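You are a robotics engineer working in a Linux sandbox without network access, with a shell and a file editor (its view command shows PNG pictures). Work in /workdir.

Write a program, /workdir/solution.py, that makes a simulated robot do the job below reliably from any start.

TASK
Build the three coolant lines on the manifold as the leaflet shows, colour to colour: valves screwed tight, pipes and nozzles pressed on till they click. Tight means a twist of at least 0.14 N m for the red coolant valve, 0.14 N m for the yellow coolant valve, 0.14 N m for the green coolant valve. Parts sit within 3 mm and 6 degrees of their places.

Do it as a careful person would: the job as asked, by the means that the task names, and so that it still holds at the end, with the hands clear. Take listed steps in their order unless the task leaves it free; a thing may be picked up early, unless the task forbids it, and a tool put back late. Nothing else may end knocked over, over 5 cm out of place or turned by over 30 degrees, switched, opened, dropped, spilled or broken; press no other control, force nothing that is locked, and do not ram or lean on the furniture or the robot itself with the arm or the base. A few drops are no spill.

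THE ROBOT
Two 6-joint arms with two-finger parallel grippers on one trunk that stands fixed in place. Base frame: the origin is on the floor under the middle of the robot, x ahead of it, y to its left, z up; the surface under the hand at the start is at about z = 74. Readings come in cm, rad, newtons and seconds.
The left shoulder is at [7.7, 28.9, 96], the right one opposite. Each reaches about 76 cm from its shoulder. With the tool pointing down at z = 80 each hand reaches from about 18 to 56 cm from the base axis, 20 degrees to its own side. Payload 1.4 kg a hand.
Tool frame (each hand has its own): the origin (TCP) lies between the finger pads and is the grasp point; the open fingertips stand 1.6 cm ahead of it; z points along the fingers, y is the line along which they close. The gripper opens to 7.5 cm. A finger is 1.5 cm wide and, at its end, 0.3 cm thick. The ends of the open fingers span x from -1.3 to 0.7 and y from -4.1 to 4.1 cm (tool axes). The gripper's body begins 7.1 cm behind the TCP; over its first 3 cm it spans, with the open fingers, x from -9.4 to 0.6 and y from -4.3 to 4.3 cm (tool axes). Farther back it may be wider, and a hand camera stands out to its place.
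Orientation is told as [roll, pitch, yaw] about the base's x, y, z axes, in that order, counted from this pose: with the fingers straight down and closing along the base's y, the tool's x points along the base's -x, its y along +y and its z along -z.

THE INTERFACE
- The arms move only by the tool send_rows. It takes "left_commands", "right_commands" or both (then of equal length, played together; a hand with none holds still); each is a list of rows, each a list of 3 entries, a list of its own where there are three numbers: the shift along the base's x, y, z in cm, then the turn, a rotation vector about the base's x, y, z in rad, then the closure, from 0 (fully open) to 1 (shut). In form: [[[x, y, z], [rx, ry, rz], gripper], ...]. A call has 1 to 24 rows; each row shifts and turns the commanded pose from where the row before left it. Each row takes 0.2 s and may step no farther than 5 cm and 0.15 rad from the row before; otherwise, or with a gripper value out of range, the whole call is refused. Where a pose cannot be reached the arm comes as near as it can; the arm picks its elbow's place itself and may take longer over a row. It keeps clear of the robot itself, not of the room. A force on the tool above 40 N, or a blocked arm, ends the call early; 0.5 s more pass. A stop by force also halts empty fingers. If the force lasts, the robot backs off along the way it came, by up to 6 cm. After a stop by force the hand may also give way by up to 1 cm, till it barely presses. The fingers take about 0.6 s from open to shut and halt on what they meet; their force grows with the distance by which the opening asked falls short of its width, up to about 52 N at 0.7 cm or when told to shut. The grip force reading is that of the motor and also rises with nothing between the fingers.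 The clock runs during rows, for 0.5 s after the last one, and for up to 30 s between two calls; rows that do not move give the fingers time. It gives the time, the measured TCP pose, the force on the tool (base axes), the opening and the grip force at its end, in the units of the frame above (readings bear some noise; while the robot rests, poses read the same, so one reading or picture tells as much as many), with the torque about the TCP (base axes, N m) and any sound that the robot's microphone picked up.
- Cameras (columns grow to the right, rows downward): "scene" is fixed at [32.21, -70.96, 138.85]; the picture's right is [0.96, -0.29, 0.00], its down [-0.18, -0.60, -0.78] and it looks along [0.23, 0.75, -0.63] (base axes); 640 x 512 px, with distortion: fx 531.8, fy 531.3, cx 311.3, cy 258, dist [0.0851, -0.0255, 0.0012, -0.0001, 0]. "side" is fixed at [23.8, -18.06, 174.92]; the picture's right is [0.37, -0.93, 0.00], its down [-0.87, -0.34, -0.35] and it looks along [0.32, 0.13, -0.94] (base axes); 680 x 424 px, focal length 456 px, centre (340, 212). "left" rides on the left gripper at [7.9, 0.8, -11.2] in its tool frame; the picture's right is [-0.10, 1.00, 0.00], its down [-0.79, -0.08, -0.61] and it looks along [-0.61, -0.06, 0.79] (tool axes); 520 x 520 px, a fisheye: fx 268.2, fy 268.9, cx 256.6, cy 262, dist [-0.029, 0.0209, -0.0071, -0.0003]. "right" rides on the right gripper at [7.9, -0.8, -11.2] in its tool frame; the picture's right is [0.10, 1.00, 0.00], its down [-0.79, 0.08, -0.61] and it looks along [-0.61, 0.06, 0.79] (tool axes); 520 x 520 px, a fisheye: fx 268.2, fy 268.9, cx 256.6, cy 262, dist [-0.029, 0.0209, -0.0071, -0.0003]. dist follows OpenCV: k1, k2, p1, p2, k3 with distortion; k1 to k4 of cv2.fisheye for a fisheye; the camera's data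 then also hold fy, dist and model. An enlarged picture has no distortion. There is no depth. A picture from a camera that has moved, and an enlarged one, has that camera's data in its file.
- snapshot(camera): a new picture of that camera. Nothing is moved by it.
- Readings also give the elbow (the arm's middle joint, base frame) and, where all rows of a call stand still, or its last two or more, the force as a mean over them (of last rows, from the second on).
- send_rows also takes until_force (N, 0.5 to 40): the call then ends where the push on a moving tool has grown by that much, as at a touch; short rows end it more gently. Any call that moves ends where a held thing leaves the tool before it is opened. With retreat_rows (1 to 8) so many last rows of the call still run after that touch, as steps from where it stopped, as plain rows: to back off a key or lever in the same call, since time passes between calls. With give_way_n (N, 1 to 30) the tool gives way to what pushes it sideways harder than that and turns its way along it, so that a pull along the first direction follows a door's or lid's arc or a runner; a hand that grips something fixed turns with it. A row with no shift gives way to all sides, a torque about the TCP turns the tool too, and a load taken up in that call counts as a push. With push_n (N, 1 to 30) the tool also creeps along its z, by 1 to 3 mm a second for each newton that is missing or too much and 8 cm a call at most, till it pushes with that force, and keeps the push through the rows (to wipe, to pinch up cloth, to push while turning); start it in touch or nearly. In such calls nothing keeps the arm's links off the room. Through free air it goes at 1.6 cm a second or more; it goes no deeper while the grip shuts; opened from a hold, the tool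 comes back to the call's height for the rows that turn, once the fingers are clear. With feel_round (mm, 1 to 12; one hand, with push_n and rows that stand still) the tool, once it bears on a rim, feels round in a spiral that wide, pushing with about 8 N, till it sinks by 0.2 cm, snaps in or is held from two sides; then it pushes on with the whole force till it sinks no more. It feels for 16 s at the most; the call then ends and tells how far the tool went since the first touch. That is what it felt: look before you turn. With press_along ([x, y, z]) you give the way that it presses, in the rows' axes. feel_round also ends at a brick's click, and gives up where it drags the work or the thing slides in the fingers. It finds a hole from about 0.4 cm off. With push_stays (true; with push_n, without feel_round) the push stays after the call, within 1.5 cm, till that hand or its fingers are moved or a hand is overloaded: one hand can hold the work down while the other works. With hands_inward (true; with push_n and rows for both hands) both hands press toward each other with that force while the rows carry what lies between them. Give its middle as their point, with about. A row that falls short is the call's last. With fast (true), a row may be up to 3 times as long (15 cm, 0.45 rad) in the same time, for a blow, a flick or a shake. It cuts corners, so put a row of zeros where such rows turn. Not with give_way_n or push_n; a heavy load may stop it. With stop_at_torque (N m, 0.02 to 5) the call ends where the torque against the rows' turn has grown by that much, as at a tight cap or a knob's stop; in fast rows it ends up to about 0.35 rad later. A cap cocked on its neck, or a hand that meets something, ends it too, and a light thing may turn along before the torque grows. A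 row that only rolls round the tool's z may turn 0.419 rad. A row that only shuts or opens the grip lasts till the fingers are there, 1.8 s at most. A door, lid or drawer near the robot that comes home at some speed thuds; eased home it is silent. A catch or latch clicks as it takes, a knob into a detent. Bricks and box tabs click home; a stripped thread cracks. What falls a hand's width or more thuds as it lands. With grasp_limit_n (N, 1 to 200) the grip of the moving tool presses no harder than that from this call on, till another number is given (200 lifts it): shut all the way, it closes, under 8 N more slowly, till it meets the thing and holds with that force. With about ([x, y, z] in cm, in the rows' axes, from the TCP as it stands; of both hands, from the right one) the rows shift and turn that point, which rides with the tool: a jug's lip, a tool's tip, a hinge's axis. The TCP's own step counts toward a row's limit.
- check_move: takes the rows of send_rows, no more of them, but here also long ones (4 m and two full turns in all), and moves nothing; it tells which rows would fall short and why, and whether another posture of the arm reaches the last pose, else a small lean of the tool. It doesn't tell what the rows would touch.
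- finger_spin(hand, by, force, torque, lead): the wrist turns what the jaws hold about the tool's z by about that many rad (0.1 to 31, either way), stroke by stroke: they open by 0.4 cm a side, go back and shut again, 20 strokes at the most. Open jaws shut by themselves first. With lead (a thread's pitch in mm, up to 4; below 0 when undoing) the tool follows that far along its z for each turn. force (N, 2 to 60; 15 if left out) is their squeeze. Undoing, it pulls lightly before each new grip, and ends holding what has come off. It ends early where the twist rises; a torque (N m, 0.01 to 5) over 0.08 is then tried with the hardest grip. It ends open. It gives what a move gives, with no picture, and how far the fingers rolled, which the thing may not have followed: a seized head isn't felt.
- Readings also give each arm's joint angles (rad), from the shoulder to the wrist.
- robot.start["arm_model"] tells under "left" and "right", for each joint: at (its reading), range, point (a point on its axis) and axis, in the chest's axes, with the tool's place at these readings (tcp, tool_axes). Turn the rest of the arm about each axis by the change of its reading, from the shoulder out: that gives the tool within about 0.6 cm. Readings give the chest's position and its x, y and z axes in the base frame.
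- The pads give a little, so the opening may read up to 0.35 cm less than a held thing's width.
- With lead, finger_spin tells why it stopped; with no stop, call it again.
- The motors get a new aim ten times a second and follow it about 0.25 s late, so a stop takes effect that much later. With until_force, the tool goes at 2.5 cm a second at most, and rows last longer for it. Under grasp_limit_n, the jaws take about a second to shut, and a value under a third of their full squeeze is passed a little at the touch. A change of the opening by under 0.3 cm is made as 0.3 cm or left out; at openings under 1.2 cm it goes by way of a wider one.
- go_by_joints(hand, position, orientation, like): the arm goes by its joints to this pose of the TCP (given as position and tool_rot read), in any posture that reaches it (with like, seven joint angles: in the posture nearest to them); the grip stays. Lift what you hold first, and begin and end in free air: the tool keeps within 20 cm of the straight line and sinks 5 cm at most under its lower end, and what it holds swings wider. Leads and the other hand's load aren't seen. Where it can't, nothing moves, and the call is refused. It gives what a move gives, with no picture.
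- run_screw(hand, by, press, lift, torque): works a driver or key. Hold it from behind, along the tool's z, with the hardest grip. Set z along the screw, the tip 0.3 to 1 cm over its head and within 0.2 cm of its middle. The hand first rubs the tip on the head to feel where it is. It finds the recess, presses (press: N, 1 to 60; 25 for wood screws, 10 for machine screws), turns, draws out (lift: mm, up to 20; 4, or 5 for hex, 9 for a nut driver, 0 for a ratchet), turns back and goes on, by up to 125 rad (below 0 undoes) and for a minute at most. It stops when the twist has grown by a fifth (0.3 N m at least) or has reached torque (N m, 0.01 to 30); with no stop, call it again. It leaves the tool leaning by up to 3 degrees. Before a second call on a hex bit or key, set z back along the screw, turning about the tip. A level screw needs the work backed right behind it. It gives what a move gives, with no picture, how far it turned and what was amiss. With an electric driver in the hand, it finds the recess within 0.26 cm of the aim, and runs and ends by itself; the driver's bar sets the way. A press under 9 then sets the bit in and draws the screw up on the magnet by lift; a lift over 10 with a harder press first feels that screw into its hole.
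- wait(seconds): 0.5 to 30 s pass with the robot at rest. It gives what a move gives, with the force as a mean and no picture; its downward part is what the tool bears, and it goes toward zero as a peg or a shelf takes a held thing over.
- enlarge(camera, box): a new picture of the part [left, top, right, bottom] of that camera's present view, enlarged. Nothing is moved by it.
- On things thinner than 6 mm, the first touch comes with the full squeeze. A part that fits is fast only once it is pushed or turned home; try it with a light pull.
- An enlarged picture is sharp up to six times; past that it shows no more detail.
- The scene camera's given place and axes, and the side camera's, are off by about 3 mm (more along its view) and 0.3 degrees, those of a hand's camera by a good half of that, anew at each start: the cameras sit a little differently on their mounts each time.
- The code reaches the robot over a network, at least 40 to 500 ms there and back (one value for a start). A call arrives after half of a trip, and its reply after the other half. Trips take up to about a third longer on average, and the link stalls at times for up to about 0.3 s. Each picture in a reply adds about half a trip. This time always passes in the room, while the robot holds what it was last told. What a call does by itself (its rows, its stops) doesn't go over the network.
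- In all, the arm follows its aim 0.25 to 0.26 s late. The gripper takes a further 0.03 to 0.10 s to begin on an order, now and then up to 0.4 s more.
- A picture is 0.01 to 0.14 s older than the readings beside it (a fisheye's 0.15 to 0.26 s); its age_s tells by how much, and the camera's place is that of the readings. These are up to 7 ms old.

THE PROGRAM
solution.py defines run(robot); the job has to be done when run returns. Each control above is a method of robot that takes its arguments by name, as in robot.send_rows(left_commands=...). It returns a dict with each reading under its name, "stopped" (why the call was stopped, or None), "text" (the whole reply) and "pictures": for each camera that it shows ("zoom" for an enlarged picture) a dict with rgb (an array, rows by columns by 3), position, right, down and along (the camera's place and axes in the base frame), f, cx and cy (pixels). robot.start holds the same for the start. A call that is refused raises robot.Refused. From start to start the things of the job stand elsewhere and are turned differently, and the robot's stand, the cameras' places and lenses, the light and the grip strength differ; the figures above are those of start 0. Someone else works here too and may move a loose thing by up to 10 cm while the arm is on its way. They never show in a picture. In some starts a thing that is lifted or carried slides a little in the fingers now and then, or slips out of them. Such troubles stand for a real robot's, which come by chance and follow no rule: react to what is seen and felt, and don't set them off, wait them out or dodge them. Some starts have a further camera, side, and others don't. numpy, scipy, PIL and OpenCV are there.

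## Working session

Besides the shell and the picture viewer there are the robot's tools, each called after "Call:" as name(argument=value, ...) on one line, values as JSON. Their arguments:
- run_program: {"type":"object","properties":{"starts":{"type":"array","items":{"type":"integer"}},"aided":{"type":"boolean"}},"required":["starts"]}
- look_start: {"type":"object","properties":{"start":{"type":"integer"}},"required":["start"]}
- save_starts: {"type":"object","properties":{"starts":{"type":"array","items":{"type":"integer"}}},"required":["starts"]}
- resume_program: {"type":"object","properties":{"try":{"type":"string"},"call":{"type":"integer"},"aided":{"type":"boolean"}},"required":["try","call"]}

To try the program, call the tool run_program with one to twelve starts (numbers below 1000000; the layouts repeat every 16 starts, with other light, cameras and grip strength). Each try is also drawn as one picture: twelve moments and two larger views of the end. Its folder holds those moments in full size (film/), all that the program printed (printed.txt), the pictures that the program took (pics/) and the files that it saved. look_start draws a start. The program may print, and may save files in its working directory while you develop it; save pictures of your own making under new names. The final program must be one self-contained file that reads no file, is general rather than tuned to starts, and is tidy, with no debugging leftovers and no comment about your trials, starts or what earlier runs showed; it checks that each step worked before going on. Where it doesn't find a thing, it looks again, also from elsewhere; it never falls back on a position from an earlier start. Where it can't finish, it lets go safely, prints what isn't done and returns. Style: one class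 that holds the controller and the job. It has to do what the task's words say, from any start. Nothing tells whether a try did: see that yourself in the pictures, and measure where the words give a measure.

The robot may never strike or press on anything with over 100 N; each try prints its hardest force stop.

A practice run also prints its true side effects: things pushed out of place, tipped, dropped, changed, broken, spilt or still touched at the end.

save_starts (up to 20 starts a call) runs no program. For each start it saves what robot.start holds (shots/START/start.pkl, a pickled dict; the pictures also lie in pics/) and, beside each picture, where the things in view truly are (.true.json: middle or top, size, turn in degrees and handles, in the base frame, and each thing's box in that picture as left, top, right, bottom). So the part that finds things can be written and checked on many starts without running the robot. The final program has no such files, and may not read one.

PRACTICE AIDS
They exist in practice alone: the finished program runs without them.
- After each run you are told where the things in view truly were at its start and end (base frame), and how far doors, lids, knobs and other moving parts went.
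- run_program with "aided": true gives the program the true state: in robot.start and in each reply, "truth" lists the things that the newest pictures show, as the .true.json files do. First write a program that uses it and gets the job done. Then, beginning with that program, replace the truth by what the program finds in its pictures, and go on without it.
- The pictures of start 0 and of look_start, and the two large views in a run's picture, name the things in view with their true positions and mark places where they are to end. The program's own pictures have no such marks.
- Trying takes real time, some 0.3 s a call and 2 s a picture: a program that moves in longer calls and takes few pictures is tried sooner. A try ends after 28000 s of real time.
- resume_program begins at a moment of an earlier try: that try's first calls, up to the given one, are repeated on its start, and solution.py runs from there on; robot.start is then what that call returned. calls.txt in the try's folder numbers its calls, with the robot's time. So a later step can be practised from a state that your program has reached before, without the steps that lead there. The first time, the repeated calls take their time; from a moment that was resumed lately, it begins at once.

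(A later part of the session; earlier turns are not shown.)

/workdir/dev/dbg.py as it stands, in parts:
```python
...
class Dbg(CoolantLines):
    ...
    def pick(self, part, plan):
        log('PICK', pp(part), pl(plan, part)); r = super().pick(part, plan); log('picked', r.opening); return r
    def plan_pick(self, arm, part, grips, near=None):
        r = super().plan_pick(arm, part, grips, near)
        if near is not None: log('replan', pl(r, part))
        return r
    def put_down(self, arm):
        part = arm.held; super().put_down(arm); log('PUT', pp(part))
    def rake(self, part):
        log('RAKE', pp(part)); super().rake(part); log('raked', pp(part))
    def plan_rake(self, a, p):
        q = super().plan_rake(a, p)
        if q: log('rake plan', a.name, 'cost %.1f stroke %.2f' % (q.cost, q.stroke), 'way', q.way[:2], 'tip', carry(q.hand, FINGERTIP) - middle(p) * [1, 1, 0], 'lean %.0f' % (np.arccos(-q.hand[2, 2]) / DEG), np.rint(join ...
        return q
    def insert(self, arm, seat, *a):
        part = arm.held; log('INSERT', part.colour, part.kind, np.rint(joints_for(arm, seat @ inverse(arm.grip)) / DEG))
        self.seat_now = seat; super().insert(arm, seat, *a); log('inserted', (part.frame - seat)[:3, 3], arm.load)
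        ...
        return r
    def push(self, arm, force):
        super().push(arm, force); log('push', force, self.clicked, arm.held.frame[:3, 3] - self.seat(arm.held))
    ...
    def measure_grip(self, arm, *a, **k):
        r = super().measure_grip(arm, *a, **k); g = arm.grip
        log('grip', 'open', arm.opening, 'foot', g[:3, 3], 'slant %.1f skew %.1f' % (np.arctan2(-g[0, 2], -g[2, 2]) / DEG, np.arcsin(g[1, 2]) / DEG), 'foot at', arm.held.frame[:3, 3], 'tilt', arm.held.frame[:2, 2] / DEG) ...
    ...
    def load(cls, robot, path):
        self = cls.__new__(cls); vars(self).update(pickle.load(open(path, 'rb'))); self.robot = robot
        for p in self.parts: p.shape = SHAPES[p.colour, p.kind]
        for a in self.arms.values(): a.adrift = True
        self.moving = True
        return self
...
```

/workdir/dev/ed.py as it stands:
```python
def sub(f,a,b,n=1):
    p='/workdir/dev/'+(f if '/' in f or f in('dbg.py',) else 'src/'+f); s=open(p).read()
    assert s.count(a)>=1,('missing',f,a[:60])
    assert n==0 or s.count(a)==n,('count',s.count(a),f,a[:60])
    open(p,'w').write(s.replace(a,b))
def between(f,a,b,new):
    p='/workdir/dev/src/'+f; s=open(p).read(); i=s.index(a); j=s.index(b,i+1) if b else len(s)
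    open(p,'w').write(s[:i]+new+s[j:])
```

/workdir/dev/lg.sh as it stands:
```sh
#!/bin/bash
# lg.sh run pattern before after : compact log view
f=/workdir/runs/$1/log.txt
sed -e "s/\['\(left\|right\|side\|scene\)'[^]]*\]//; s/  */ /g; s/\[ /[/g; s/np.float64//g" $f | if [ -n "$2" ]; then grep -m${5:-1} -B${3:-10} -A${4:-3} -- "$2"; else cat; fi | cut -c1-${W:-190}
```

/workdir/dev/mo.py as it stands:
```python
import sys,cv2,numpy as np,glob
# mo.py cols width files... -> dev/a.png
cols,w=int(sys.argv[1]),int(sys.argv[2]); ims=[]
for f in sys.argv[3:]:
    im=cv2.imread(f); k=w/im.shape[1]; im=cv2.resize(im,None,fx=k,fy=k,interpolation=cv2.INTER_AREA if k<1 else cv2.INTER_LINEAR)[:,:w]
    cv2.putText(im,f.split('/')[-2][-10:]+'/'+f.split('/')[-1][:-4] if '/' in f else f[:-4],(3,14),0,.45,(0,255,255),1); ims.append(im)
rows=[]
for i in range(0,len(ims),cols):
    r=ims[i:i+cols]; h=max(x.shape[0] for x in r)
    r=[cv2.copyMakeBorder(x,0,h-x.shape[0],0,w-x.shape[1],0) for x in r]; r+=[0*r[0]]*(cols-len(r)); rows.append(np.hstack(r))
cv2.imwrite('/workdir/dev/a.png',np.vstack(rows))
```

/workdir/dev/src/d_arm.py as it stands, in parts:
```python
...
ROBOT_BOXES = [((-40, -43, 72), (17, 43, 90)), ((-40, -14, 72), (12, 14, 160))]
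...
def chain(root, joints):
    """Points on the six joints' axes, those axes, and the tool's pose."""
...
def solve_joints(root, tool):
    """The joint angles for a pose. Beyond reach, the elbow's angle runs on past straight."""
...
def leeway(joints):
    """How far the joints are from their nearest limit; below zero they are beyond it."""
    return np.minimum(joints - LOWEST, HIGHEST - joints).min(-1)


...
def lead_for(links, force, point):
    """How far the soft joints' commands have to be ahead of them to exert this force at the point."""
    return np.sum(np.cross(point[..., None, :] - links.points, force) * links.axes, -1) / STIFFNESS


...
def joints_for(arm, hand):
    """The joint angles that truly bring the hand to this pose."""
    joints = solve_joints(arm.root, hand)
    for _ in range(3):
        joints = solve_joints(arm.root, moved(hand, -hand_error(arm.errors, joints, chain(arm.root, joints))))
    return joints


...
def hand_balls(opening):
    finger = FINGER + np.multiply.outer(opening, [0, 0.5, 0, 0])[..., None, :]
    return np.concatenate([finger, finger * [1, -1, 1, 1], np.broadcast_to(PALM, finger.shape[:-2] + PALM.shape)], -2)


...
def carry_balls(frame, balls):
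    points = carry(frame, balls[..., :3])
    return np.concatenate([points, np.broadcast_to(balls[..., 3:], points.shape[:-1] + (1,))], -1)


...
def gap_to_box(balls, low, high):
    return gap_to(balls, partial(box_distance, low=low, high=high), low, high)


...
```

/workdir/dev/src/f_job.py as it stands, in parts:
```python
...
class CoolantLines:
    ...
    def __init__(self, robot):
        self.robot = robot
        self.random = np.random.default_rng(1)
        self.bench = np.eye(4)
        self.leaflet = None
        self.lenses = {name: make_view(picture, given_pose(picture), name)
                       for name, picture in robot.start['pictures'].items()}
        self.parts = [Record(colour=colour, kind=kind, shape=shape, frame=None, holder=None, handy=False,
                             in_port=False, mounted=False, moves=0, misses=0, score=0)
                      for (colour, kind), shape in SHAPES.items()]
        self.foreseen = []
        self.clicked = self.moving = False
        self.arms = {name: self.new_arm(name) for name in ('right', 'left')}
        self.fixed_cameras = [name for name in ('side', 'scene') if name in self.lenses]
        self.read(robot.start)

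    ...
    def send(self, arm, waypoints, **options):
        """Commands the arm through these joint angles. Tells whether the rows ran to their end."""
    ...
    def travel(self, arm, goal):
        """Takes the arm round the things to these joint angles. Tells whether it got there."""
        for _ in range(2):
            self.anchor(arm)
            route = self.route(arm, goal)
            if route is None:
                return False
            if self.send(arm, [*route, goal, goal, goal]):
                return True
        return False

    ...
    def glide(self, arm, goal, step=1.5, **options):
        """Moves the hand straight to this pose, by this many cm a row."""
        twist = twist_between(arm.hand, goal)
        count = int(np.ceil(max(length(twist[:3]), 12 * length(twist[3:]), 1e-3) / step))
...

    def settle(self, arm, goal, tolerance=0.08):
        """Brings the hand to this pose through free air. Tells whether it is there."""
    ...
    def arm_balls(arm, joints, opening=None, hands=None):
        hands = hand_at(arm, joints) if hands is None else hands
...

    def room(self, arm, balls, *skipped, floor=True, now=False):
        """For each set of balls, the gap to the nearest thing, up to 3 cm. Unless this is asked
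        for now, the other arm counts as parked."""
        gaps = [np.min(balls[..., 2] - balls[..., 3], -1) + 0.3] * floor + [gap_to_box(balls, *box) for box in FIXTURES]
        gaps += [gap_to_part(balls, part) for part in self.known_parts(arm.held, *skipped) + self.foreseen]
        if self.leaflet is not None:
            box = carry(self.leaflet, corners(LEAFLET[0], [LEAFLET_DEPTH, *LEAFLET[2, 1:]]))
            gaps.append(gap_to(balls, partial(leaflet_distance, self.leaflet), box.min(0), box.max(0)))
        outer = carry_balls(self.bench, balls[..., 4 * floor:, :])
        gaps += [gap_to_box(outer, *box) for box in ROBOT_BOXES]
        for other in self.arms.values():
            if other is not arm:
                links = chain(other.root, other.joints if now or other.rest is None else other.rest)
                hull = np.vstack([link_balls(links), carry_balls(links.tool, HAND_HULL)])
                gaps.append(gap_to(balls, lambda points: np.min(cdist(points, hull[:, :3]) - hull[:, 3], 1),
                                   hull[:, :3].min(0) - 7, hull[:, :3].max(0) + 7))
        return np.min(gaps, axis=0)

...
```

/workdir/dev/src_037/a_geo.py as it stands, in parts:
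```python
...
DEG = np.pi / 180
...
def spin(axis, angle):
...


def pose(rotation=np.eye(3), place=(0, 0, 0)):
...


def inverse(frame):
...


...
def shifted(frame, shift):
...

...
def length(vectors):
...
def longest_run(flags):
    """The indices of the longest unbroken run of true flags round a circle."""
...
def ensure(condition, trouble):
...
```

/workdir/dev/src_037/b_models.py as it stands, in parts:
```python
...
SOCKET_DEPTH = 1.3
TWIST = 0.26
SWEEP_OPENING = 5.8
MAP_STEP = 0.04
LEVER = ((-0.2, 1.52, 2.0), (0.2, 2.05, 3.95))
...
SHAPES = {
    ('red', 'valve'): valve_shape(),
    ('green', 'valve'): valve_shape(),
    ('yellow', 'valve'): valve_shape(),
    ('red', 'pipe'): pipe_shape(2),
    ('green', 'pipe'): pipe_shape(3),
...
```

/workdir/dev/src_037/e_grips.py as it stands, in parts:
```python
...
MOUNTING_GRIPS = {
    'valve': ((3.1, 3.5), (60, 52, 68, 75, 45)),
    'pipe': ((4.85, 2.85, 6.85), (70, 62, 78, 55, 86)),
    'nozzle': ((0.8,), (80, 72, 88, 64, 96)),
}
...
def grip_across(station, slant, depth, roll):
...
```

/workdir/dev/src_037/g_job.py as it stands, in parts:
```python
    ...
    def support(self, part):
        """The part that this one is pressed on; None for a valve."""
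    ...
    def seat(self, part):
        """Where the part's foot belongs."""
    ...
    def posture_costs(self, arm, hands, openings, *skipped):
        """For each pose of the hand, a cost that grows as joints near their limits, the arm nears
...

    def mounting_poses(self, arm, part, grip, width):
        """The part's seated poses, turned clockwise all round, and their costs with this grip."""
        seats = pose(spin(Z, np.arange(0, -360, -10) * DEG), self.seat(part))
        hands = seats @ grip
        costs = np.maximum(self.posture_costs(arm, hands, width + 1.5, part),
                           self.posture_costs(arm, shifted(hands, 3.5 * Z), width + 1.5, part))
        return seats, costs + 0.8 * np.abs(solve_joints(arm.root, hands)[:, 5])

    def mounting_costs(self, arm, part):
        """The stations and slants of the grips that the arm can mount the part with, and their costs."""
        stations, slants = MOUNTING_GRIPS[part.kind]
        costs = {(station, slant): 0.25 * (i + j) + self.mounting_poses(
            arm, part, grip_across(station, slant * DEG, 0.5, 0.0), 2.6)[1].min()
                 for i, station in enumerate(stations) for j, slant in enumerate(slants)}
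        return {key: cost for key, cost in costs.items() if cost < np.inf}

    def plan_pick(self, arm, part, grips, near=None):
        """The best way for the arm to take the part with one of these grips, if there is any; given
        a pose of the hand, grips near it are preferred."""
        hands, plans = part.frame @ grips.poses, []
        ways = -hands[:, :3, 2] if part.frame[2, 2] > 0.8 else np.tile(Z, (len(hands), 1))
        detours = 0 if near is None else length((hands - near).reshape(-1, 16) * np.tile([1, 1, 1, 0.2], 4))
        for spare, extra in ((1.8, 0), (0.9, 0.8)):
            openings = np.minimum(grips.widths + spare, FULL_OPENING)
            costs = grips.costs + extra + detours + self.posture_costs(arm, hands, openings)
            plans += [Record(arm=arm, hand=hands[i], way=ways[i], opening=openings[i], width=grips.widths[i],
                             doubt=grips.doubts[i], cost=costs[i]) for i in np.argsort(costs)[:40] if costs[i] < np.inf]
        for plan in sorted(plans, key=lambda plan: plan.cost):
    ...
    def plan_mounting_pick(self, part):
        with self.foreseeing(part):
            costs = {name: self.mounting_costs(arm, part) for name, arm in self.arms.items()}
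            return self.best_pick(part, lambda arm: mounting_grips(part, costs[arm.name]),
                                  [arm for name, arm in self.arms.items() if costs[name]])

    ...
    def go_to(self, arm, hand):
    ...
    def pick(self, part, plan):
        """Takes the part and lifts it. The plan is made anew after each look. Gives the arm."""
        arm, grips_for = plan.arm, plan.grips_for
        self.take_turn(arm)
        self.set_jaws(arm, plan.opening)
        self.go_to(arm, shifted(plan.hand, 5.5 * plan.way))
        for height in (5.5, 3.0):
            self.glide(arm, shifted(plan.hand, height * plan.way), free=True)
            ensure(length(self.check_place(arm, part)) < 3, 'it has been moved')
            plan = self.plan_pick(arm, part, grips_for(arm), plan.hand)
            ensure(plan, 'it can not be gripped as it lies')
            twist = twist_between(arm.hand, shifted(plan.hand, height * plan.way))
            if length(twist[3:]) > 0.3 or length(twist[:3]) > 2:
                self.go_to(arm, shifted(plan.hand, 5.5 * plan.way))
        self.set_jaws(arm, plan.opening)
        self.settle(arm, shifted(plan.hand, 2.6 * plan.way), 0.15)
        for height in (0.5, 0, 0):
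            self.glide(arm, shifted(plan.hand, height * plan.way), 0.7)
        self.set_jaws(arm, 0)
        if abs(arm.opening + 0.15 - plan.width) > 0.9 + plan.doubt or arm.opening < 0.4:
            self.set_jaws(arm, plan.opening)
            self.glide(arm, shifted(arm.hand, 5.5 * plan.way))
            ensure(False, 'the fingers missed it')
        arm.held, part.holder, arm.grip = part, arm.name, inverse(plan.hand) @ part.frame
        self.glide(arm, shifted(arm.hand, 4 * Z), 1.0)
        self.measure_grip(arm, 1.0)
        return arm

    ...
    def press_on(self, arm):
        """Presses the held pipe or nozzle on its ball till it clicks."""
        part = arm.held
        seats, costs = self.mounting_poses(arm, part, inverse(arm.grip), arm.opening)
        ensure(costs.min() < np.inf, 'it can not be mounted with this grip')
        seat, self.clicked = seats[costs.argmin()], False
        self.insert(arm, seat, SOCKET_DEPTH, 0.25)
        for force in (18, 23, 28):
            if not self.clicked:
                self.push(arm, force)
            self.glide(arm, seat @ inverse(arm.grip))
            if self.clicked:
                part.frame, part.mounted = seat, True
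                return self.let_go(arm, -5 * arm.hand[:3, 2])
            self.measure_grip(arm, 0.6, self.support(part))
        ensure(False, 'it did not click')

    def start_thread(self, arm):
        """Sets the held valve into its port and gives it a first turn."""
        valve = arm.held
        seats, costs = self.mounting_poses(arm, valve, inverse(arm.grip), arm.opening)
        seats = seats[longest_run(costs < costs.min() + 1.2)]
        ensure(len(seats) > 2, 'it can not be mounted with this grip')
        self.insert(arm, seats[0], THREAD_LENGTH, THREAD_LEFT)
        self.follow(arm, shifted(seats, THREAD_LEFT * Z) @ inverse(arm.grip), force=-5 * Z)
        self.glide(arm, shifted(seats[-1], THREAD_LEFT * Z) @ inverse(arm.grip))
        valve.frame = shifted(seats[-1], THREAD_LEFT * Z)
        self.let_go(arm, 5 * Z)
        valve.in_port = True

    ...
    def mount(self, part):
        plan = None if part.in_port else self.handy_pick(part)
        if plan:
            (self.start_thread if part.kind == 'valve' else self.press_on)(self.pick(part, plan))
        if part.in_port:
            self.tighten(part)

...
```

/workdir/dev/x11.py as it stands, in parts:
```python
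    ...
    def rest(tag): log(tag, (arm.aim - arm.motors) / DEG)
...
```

```bash
cd /workdir/dev; python3 - <<'E'
from ed import *
sub('f_job.py',"if self.send(arm, [*route, goal, goal, goal]):","if self.send(arm, [*np.repeat(route, 2, 0), goal, goal]):")
sub('f_job.py',"in_port=False, mounted=False, moves=0, misses=0, score=0)","in_port=False, mounted=False, tried_by=None, moves=0, misses=0, score=0)")
sub('e_grips.py',"'nozzle': ((0.8,),","'nozzle': ((0.9,),")
between('g_job.py',"    def mounting_poses(","    def plan_pick(",'''    def mounting_poses(self, arm, part, grip, width):
        """The part's seated poses, turned clockwise all round, and their costs with this grip. A
        pose costs more where there is no room to either side of it, or for the command to push."""
        seats = pose(spin(Z, np.arange(0, -360, -10) * DEG), self.seat(part))
        hands = seats @ grip
        joints = solve_joints(arm.root, hands)
        costs = np.maximum(*(self.posture_costs(arm, shifted(hands, rise * Z), width + 1.5, part) for rise in (0, 3.5)))
        costs += 0.25 * sum(np.minimum(np.roll(costs, steps), 2) for steps in (1, -1, -2))
        if part.kind != 'valve':
            pushing = joints + lead_for(chain(arm.root, joints), -PUSHES[1] * Z, seats[:, :3, 3])
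            balls = carry_balls(chain(arm.base, pushing).tool, hand_balls(width))
            gaps = np.min([gap_to_box(balls, *box) for box in ROBOT_BOXES], 0)
            costs += np.clip(1.5 - gaps, 0, 3) + np.clip(-8 * leeway(pushing), 0, 2)
        return seats, costs + 0.8 * np.abs(joints[:, 5])

    def mounting_costs(self, part):
        """For each arm, the stations and slants of the grips that it can mount the part with, and
        what they cost more than the best. An arm that has just failed at it costs more."""
        costs = {name: {} for name in self.arms}
        for (name, arm), (i, station), (j, slant) in product(self.arms.items(), *map(enumerate, MOUNTING_GRIPS[part.kind])):
            cost = self.mounting_poses(arm, part, grip_across(station, slant * DEG, 0.5, 0.0), 2.8)[1].min()
            if cost < np.inf:
                costs[name][station, slant] = cost + 0.25 * (i + j) + (name == part.tried_by)
        least = min((cost for each in costs.values() for cost in each.values()), default=0)
        return {name: {key: cost - least for key, cost in each.items()} for name, each in costs.items()}

''')
sub('g_job.py',"costs = {name: self.mounting_costs(arm, part) for name, arm in self.arms.items()}\n","costs = self.mounting_costs(part)\n")
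sub('g_job.py',"""        for other in self.arms.values():
            for (station, slant), cost in self.mounting_costs(other, part).items():
                joints = solve_joints(other.root, places""","""        for name, each in self.mounting_costs(part).items():
            for (station, slant), cost in each.items():
                joints = solve_joints(self.arms[name].root, places""")
sub('b_models.py',"TWIST = 0.26\n","TWIST = 0.26\nPUSHES = (18, 23, 28)\n")
sub('g_job.py',"""        self.settle(arm, shifted(plan.hand, 2.6 * plan.way), 0.15)
""","""        self.settle(arm, shifted(plan.hand, 2.6 * plan.way), 0.15)
""")
sub('g_job.py',"if abs(arm.opening + 0.15 - plan.width) > 0.9 + plan.doubt or arm.opening < 0.4:","if not 0.4 < arm.opening < plan.width + plan.doubt + 0.9:")
between('g_job.py',"    def insert(","    def push(",'''    def best_seats(self, arm):
        """The held part's best seated pose, and those that it can be turned on through from there."""
        seats, costs = self.mounting_poses(arm, arm.held, inverse(arm.grip), arm.opening)
        ensure(costs.min() < np.inf, 'it can not be mounted with this grip')
        order = np.roll(np.arange(len(seats)), -costs.argmin())
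        return seats[order[:np.argmax(costs[order] > costs.min() + 1.5)]]

    def check_grip(self, arm, seat, doubt):
        """Measures the grip anew and makes sure that the part can still be seated with it."""
        self.measure_grip(arm, doubt, self.support(arm.held))
        joints = joints_for(arm, seat @ inverse(arm.grip))
        ensure(leeway(joints) > 0 and self.room(arm, self.arm_balls(arm, joints), self.support(arm.held)) > -0.15
               and arm.grip[0, 3] / -arm.grip[0, 2] > 0.3, 'it has shifted in the fingers')

    def insert(self, arm, seat, mouth, rest):
        """Lowers the held part toward its seated pose, past the mouth (of the port or over the
        ball) at this height above it and down to where it comes to rest."""
        part = arm.held
        self.go_to(arm, shifted(seat, (mouth + 2.5) * Z) @ inverse(arm.grip))
        self.check_grip(arm, seat, 0.8)
        for _ in range(6):
            self.settle(arm, shifted(seat, (mouth + 1.0) * Z) @ inverse(arm.grip), 0.25)
            self.check_grip(arm, seat, 0.4)
            for _ in range(4):
                self.glide(arm, shifted(seat, (mouth + 0.5) * Z) @ inverse(arm.grip))
                if length((part.frame - seat)[:2, 3]) < 0.1:
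                    break
            self.glide(arm, shifted(seat, rest * Z) @ inverse(arm.grip), 0.3)
            self.glide(arm, shifted(seat, (rest - 0.2) * Z) @ inverse(arm.grip), 0.3)
            if (part.frame - seat)[2, 3] < mouth - 0.25:
                return
        ensure(False, 'it does not go into its place')

''')
sub('g_job.py',"""        part = arm.held
        seats, costs = self.mounting_poses(arm, part, inverse(arm.grip), arm.opening)
        ensure(costs.min() < np.inf, 'it can not be mounted with this grip')
        seat, self.clicked = seats[costs.argmin()], False
""","""        part, seat, self.clicked = arm.held, self.best_seats(arm)[0], False
""")
sub('g_job.py',"for force in (18, 23, 28):","for force in PUSHES:")
sub('g_job.py',"""        valve = arm.held
        seats, costs = self.mounting_poses(arm, valve, inverse(arm.grip), arm.opening)
        seats = seats[longest_run(costs < costs.min() + 1.2)]
        ensure(len(seats) > 2, 'it can not be mounted with this grip')
""","""        valve, seats = arm.held, self.best_seats(arm)
""")
sub('g_job.py',"""            (self.start_thread if part.kind == 'valve' else self.press_on)(self.pick(part, plan))
""","""            arm = self.pick(part, plan)
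            part.tried_by = arm.name
            (self.start_thread if part.kind == 'valve' else self.press_on)(arm)
""")
sub('dbg.py',"for p in self.parts: p.shape = SHAPES[p.colour, p.kind]","for p in self.parts: p.shape = SHAPES[p.colour, p.kind]; p.tried_by = getattr(p, 'tried_by', None)")
E
grep -n "def placed" -A4 src/c_vision.py; grep -n "def among" -A2 src/a_geo.py
```

```text
429:def placed(thing, frame):
430-    """A copy of the part or view at another pose."""
431-    return Record(**{**vars(thing), 'frame': frame})
432-
433-
104:def among(thing, things):
105-    return int(any(thing is other for other in things))
106-
```

```bash
cd /workdir/dev; W=200 ./lg.sh 037_start167 "push 28" 22 3 | cut -c1-200; W=200 ./lg.sh 037_start163 "yellow pipe RuntimeError('it did not" 22 1 | grep -v measure
```

```text
1644.1 grip open 2.27 foot [0.79 -0.01 0.76] slant 80.6 skew -2.4 foot at [-19.52 -7.07 5.02] tilt [50.84 26.01]
1644.1 picked 2.27
1644.1 INSERT green nozzle [25. 15. 145. -63. 16. 0.]
1650.9 measure right True fix 64.0 0.94 own 0.56 hand [0.01 0.16 0.02 -0.38 0.04 0. ] [('green', 'nozzle', (117.0), (0.35)), ('green', 'pipe', (278.0), (0.78))]
1650.9 measure right True fix 64.0 0.93 own 0.54 hand [0.04 0.05 -0.01 -0.1 0.11 -0.02] [('green', 'nozzle', (116.0), (0.35)), ('green', 'pipe', (277.0), (0.78))]
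1650.9 grip open 2.27 foot [0.74 0. 0.97] slant 76.7 skew -3.0 foot at [0.12 -6.92 21.12] tilt [-3.81 -0.57]
1657.5 settle True 2 [-0. -0.14 0.14 -0.02 -0.35 -0.11]
1658.6 measure right True fix 74.0 0.92 own 0.47 hand [0.05 0.03 0. -0.1 -0.08 0.01] [('green', 'nozzle', (119.0), (0.36)), ('green', 'pipe', (321.0), (0.72))]
1658.6 measure right True fix 74.0 0.92 own 0.49 hand [0.05 0.06 0. -0.15 -0.02 0. ] [('green', 'nozzle', (126.0), (0.39)), ('green', 'pipe', (322.0), (0.72))]
1658.6 grip open 2.23 foot [0.7 0.03 1.11] slant 72.4 skew -4.1 foot at [0.17 -7.26 19.02] tilt [-3.74 -1.82]
1667.6 down [0.3 0.39 0.92] [1.4 0.4 1.4]
1669.0 down [0.34 0.23 0.91] [1.9 1.3 1.6]
1669.0 inserted [0.34 0.23 0.91] [1.9 1.3 1.6 0.02 -0.03 0. ]
1672.8 push 18 False [0.3 -0.05 0.44]
1674.8 measure right True fix 111.0 0.93 own 0.50 hand [0. 0.09 -0.03 -0.05 -0.17 0.06] [('green', 'nozzle', (140.0), (0.52)), ('green', 'pipe', (309.0), (0.67))]
1674.8 grip open 2.23 foot [0.87 0. 0.83] slant 79.1 skew -1.9 foot at [-0.03 -7.39 17.18] tilt [5.29 2.21]
1678.5 call 1255 send_rows STOP stopped in row 10 (right hand): the arm was blocked; the commanded pose is now the measured one ['stopped in row 10 (right hand): the arm was blocked; the commanded pos
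1678.5 push 23 False [0.72 0.48 1.28]
1680.9 measure right True fix 91.0 0.91 own 0.47 hand [0.03 -0.22 0.15 -0.09 -0.38 -0.02] [('green', 'nozzle', (142.0), (0.47)), ('green', 'pipe', (335.0), (0.69))]
1680.9 measure right True fix 95.0 0.94 own 0.53 hand [0.05 -0.1 0.08 -0.13 -0.35 0.02] [('green', 'nozzle', (141.0), (0.48)), ('green', 'pipe', (341.0), (0.72))]
1680.9 grip open 2.23 foot [0.87 -0.01 0.67] slant 82.6 skew -2.3 foot at [-0.18 -7.24 17.44] tilt [3.78 0.19]
1688.2 call 1266 send_rows STOP stopped in row 9 (right hand): the force on the tool passed its limit at 44 N (the readings are from after the stop); the commanded pose is now the measured one ['heard
1688.2 push 28 True [0.1 -0. -0.04]
1691.7 SAVED 21 at call 1269
1691.7 STEP 21 mount yellow nozzle [-14.93 3.01 1.14] head 105 slope -12 sc 0.93 cpu 249
1692.8 PICK yellow nozzle [-14.93 3.01 1.14] head 105 slope -12 sc 0.93 right cost 0.9 open 4.2 w 2.4 foot [0.79 0. 0.84] slant 80 lean 22 q [53. 56. 80. 56. 16. -50.]
1504.1 picked 2.21
1504.1 INSERT yellow pipe [8. -6. 158. -12. 49. 40.]
1514.0 grip open 2.21 foot [4.06 -0.1 2.39] slant 61.0 skew 0.3 foot at [0.14 -0.03 11.39] tilt [-0.33 -0.18]
1517.1 settle True 2 [0.01 -0.01 0.06 -0.29 -0.21 -0.09]
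1518.2 grip open 2.21 foot [4.08 -0.09 2.37] slant 61.0 skew 0.3 foot at [-0.05 0.05 9.71] tilt [0.26 -0.32]
1521.9 down [-0.02 -0.05 0.14] [-0.71 0.57 0.9 ]
1522.7 down [0.02 0.07 0.11] [-0.57 -0.42 1.5 ]
1522.7 inserted [0.02 0.07 0.11] [-0.57 -0.42 1.5 -0.02 -0.01 0.01]
1524.1 call 1070 send_rows ["right hand out of reach, approached as far as the arm can: row 4 (row 4: the arm would meet the robot's body; short by 1.8 cm and 0.07 rad)"]
1524.1 push 18 False [-0.21 -0.03 -0.26]
1526.0 grip open 2.21 foot [4.15 -0.09 2.31] slant 61.1 skew 0.1 foot at [-0.25 -0.04 7.29] tilt [0.28 -0.55]
1528.4 call 1077 send_rows ["right hand out of reach, approached as far as the arm can: row 1 (row 1: the arm would meet the robot's body; short by 3.0 cm and 0.122 rad)"]
1528.4 push 23 False [-0.15 -0.1 -0.13]
1530.2 grip open 2.21 foot [4.14 -0.08 2.32] slant 61.1 skew 0.1 foot at [-0.14 -0.08 7.35] tilt [0.19 -0.26]
1532.7 call 1084 send_rows ["right hand out of reach, approached as far as the arm can: row 1 (row 1: the arm would meet the robot's body; short by 1.4 cm and 0.052 rad)"]
1532.7 push 28 False [-0.23 -0.1 -0.29]
1534.5 grip open 2.21 foot [4.15 -0.08 2.33] slant 60.9 skew 0.0 foot at [-0.15 -0.11 7.25] tilt [0.64 0.49]
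1534.5 TROUBLE yellow pipe RuntimeError('it did not click')
1552.4 PUT yellow pipe [-9.04 -39.01 2.09] head -60 slope -0 sc 0.77
```

```bash
cd /workdir/dev; ls ../runs/037_start167/v165[08]*; python3 mo.py 4 450 $(ls ../runs/037_start167/v1658* | head -4) $(ls ../runs/037_start167/v1674* | head -4)
```

```text
../runs/037_start167/v1650_353_right_m.jpg
../runs/037_start167/v1650_354_right_m.jpg
../runs/037_start167/v1650_355_side_m.jpg
../runs/037_start167/v1650_356_scene_m.jpg
../runs/037_start167/v1650_357_right_m.jpg
../runs/037_start167/v1650_358_right_m.jpg
../runs/037_start167/v1650_359_side_m.jpg
../runs/037_start167/v1650_360_scene_m.jpg
../runs/037_start167/v1658_361_right_m.jpg
../runs/037_start167/v1658_362_right_m.jpg
../runs/037_start167/v1658_363_side_m.jpg
../runs/037_start167/v1658_364_scene_m.jpg
../runs/037_start167/v1658_365_right_m.jpg
../runs/037_start167/v1658_366_right_m.jpg
../runs/037_start167/v1658_367_side_m.jpg
../runs/037_start167/v1658_368_scene_m.jpg
```

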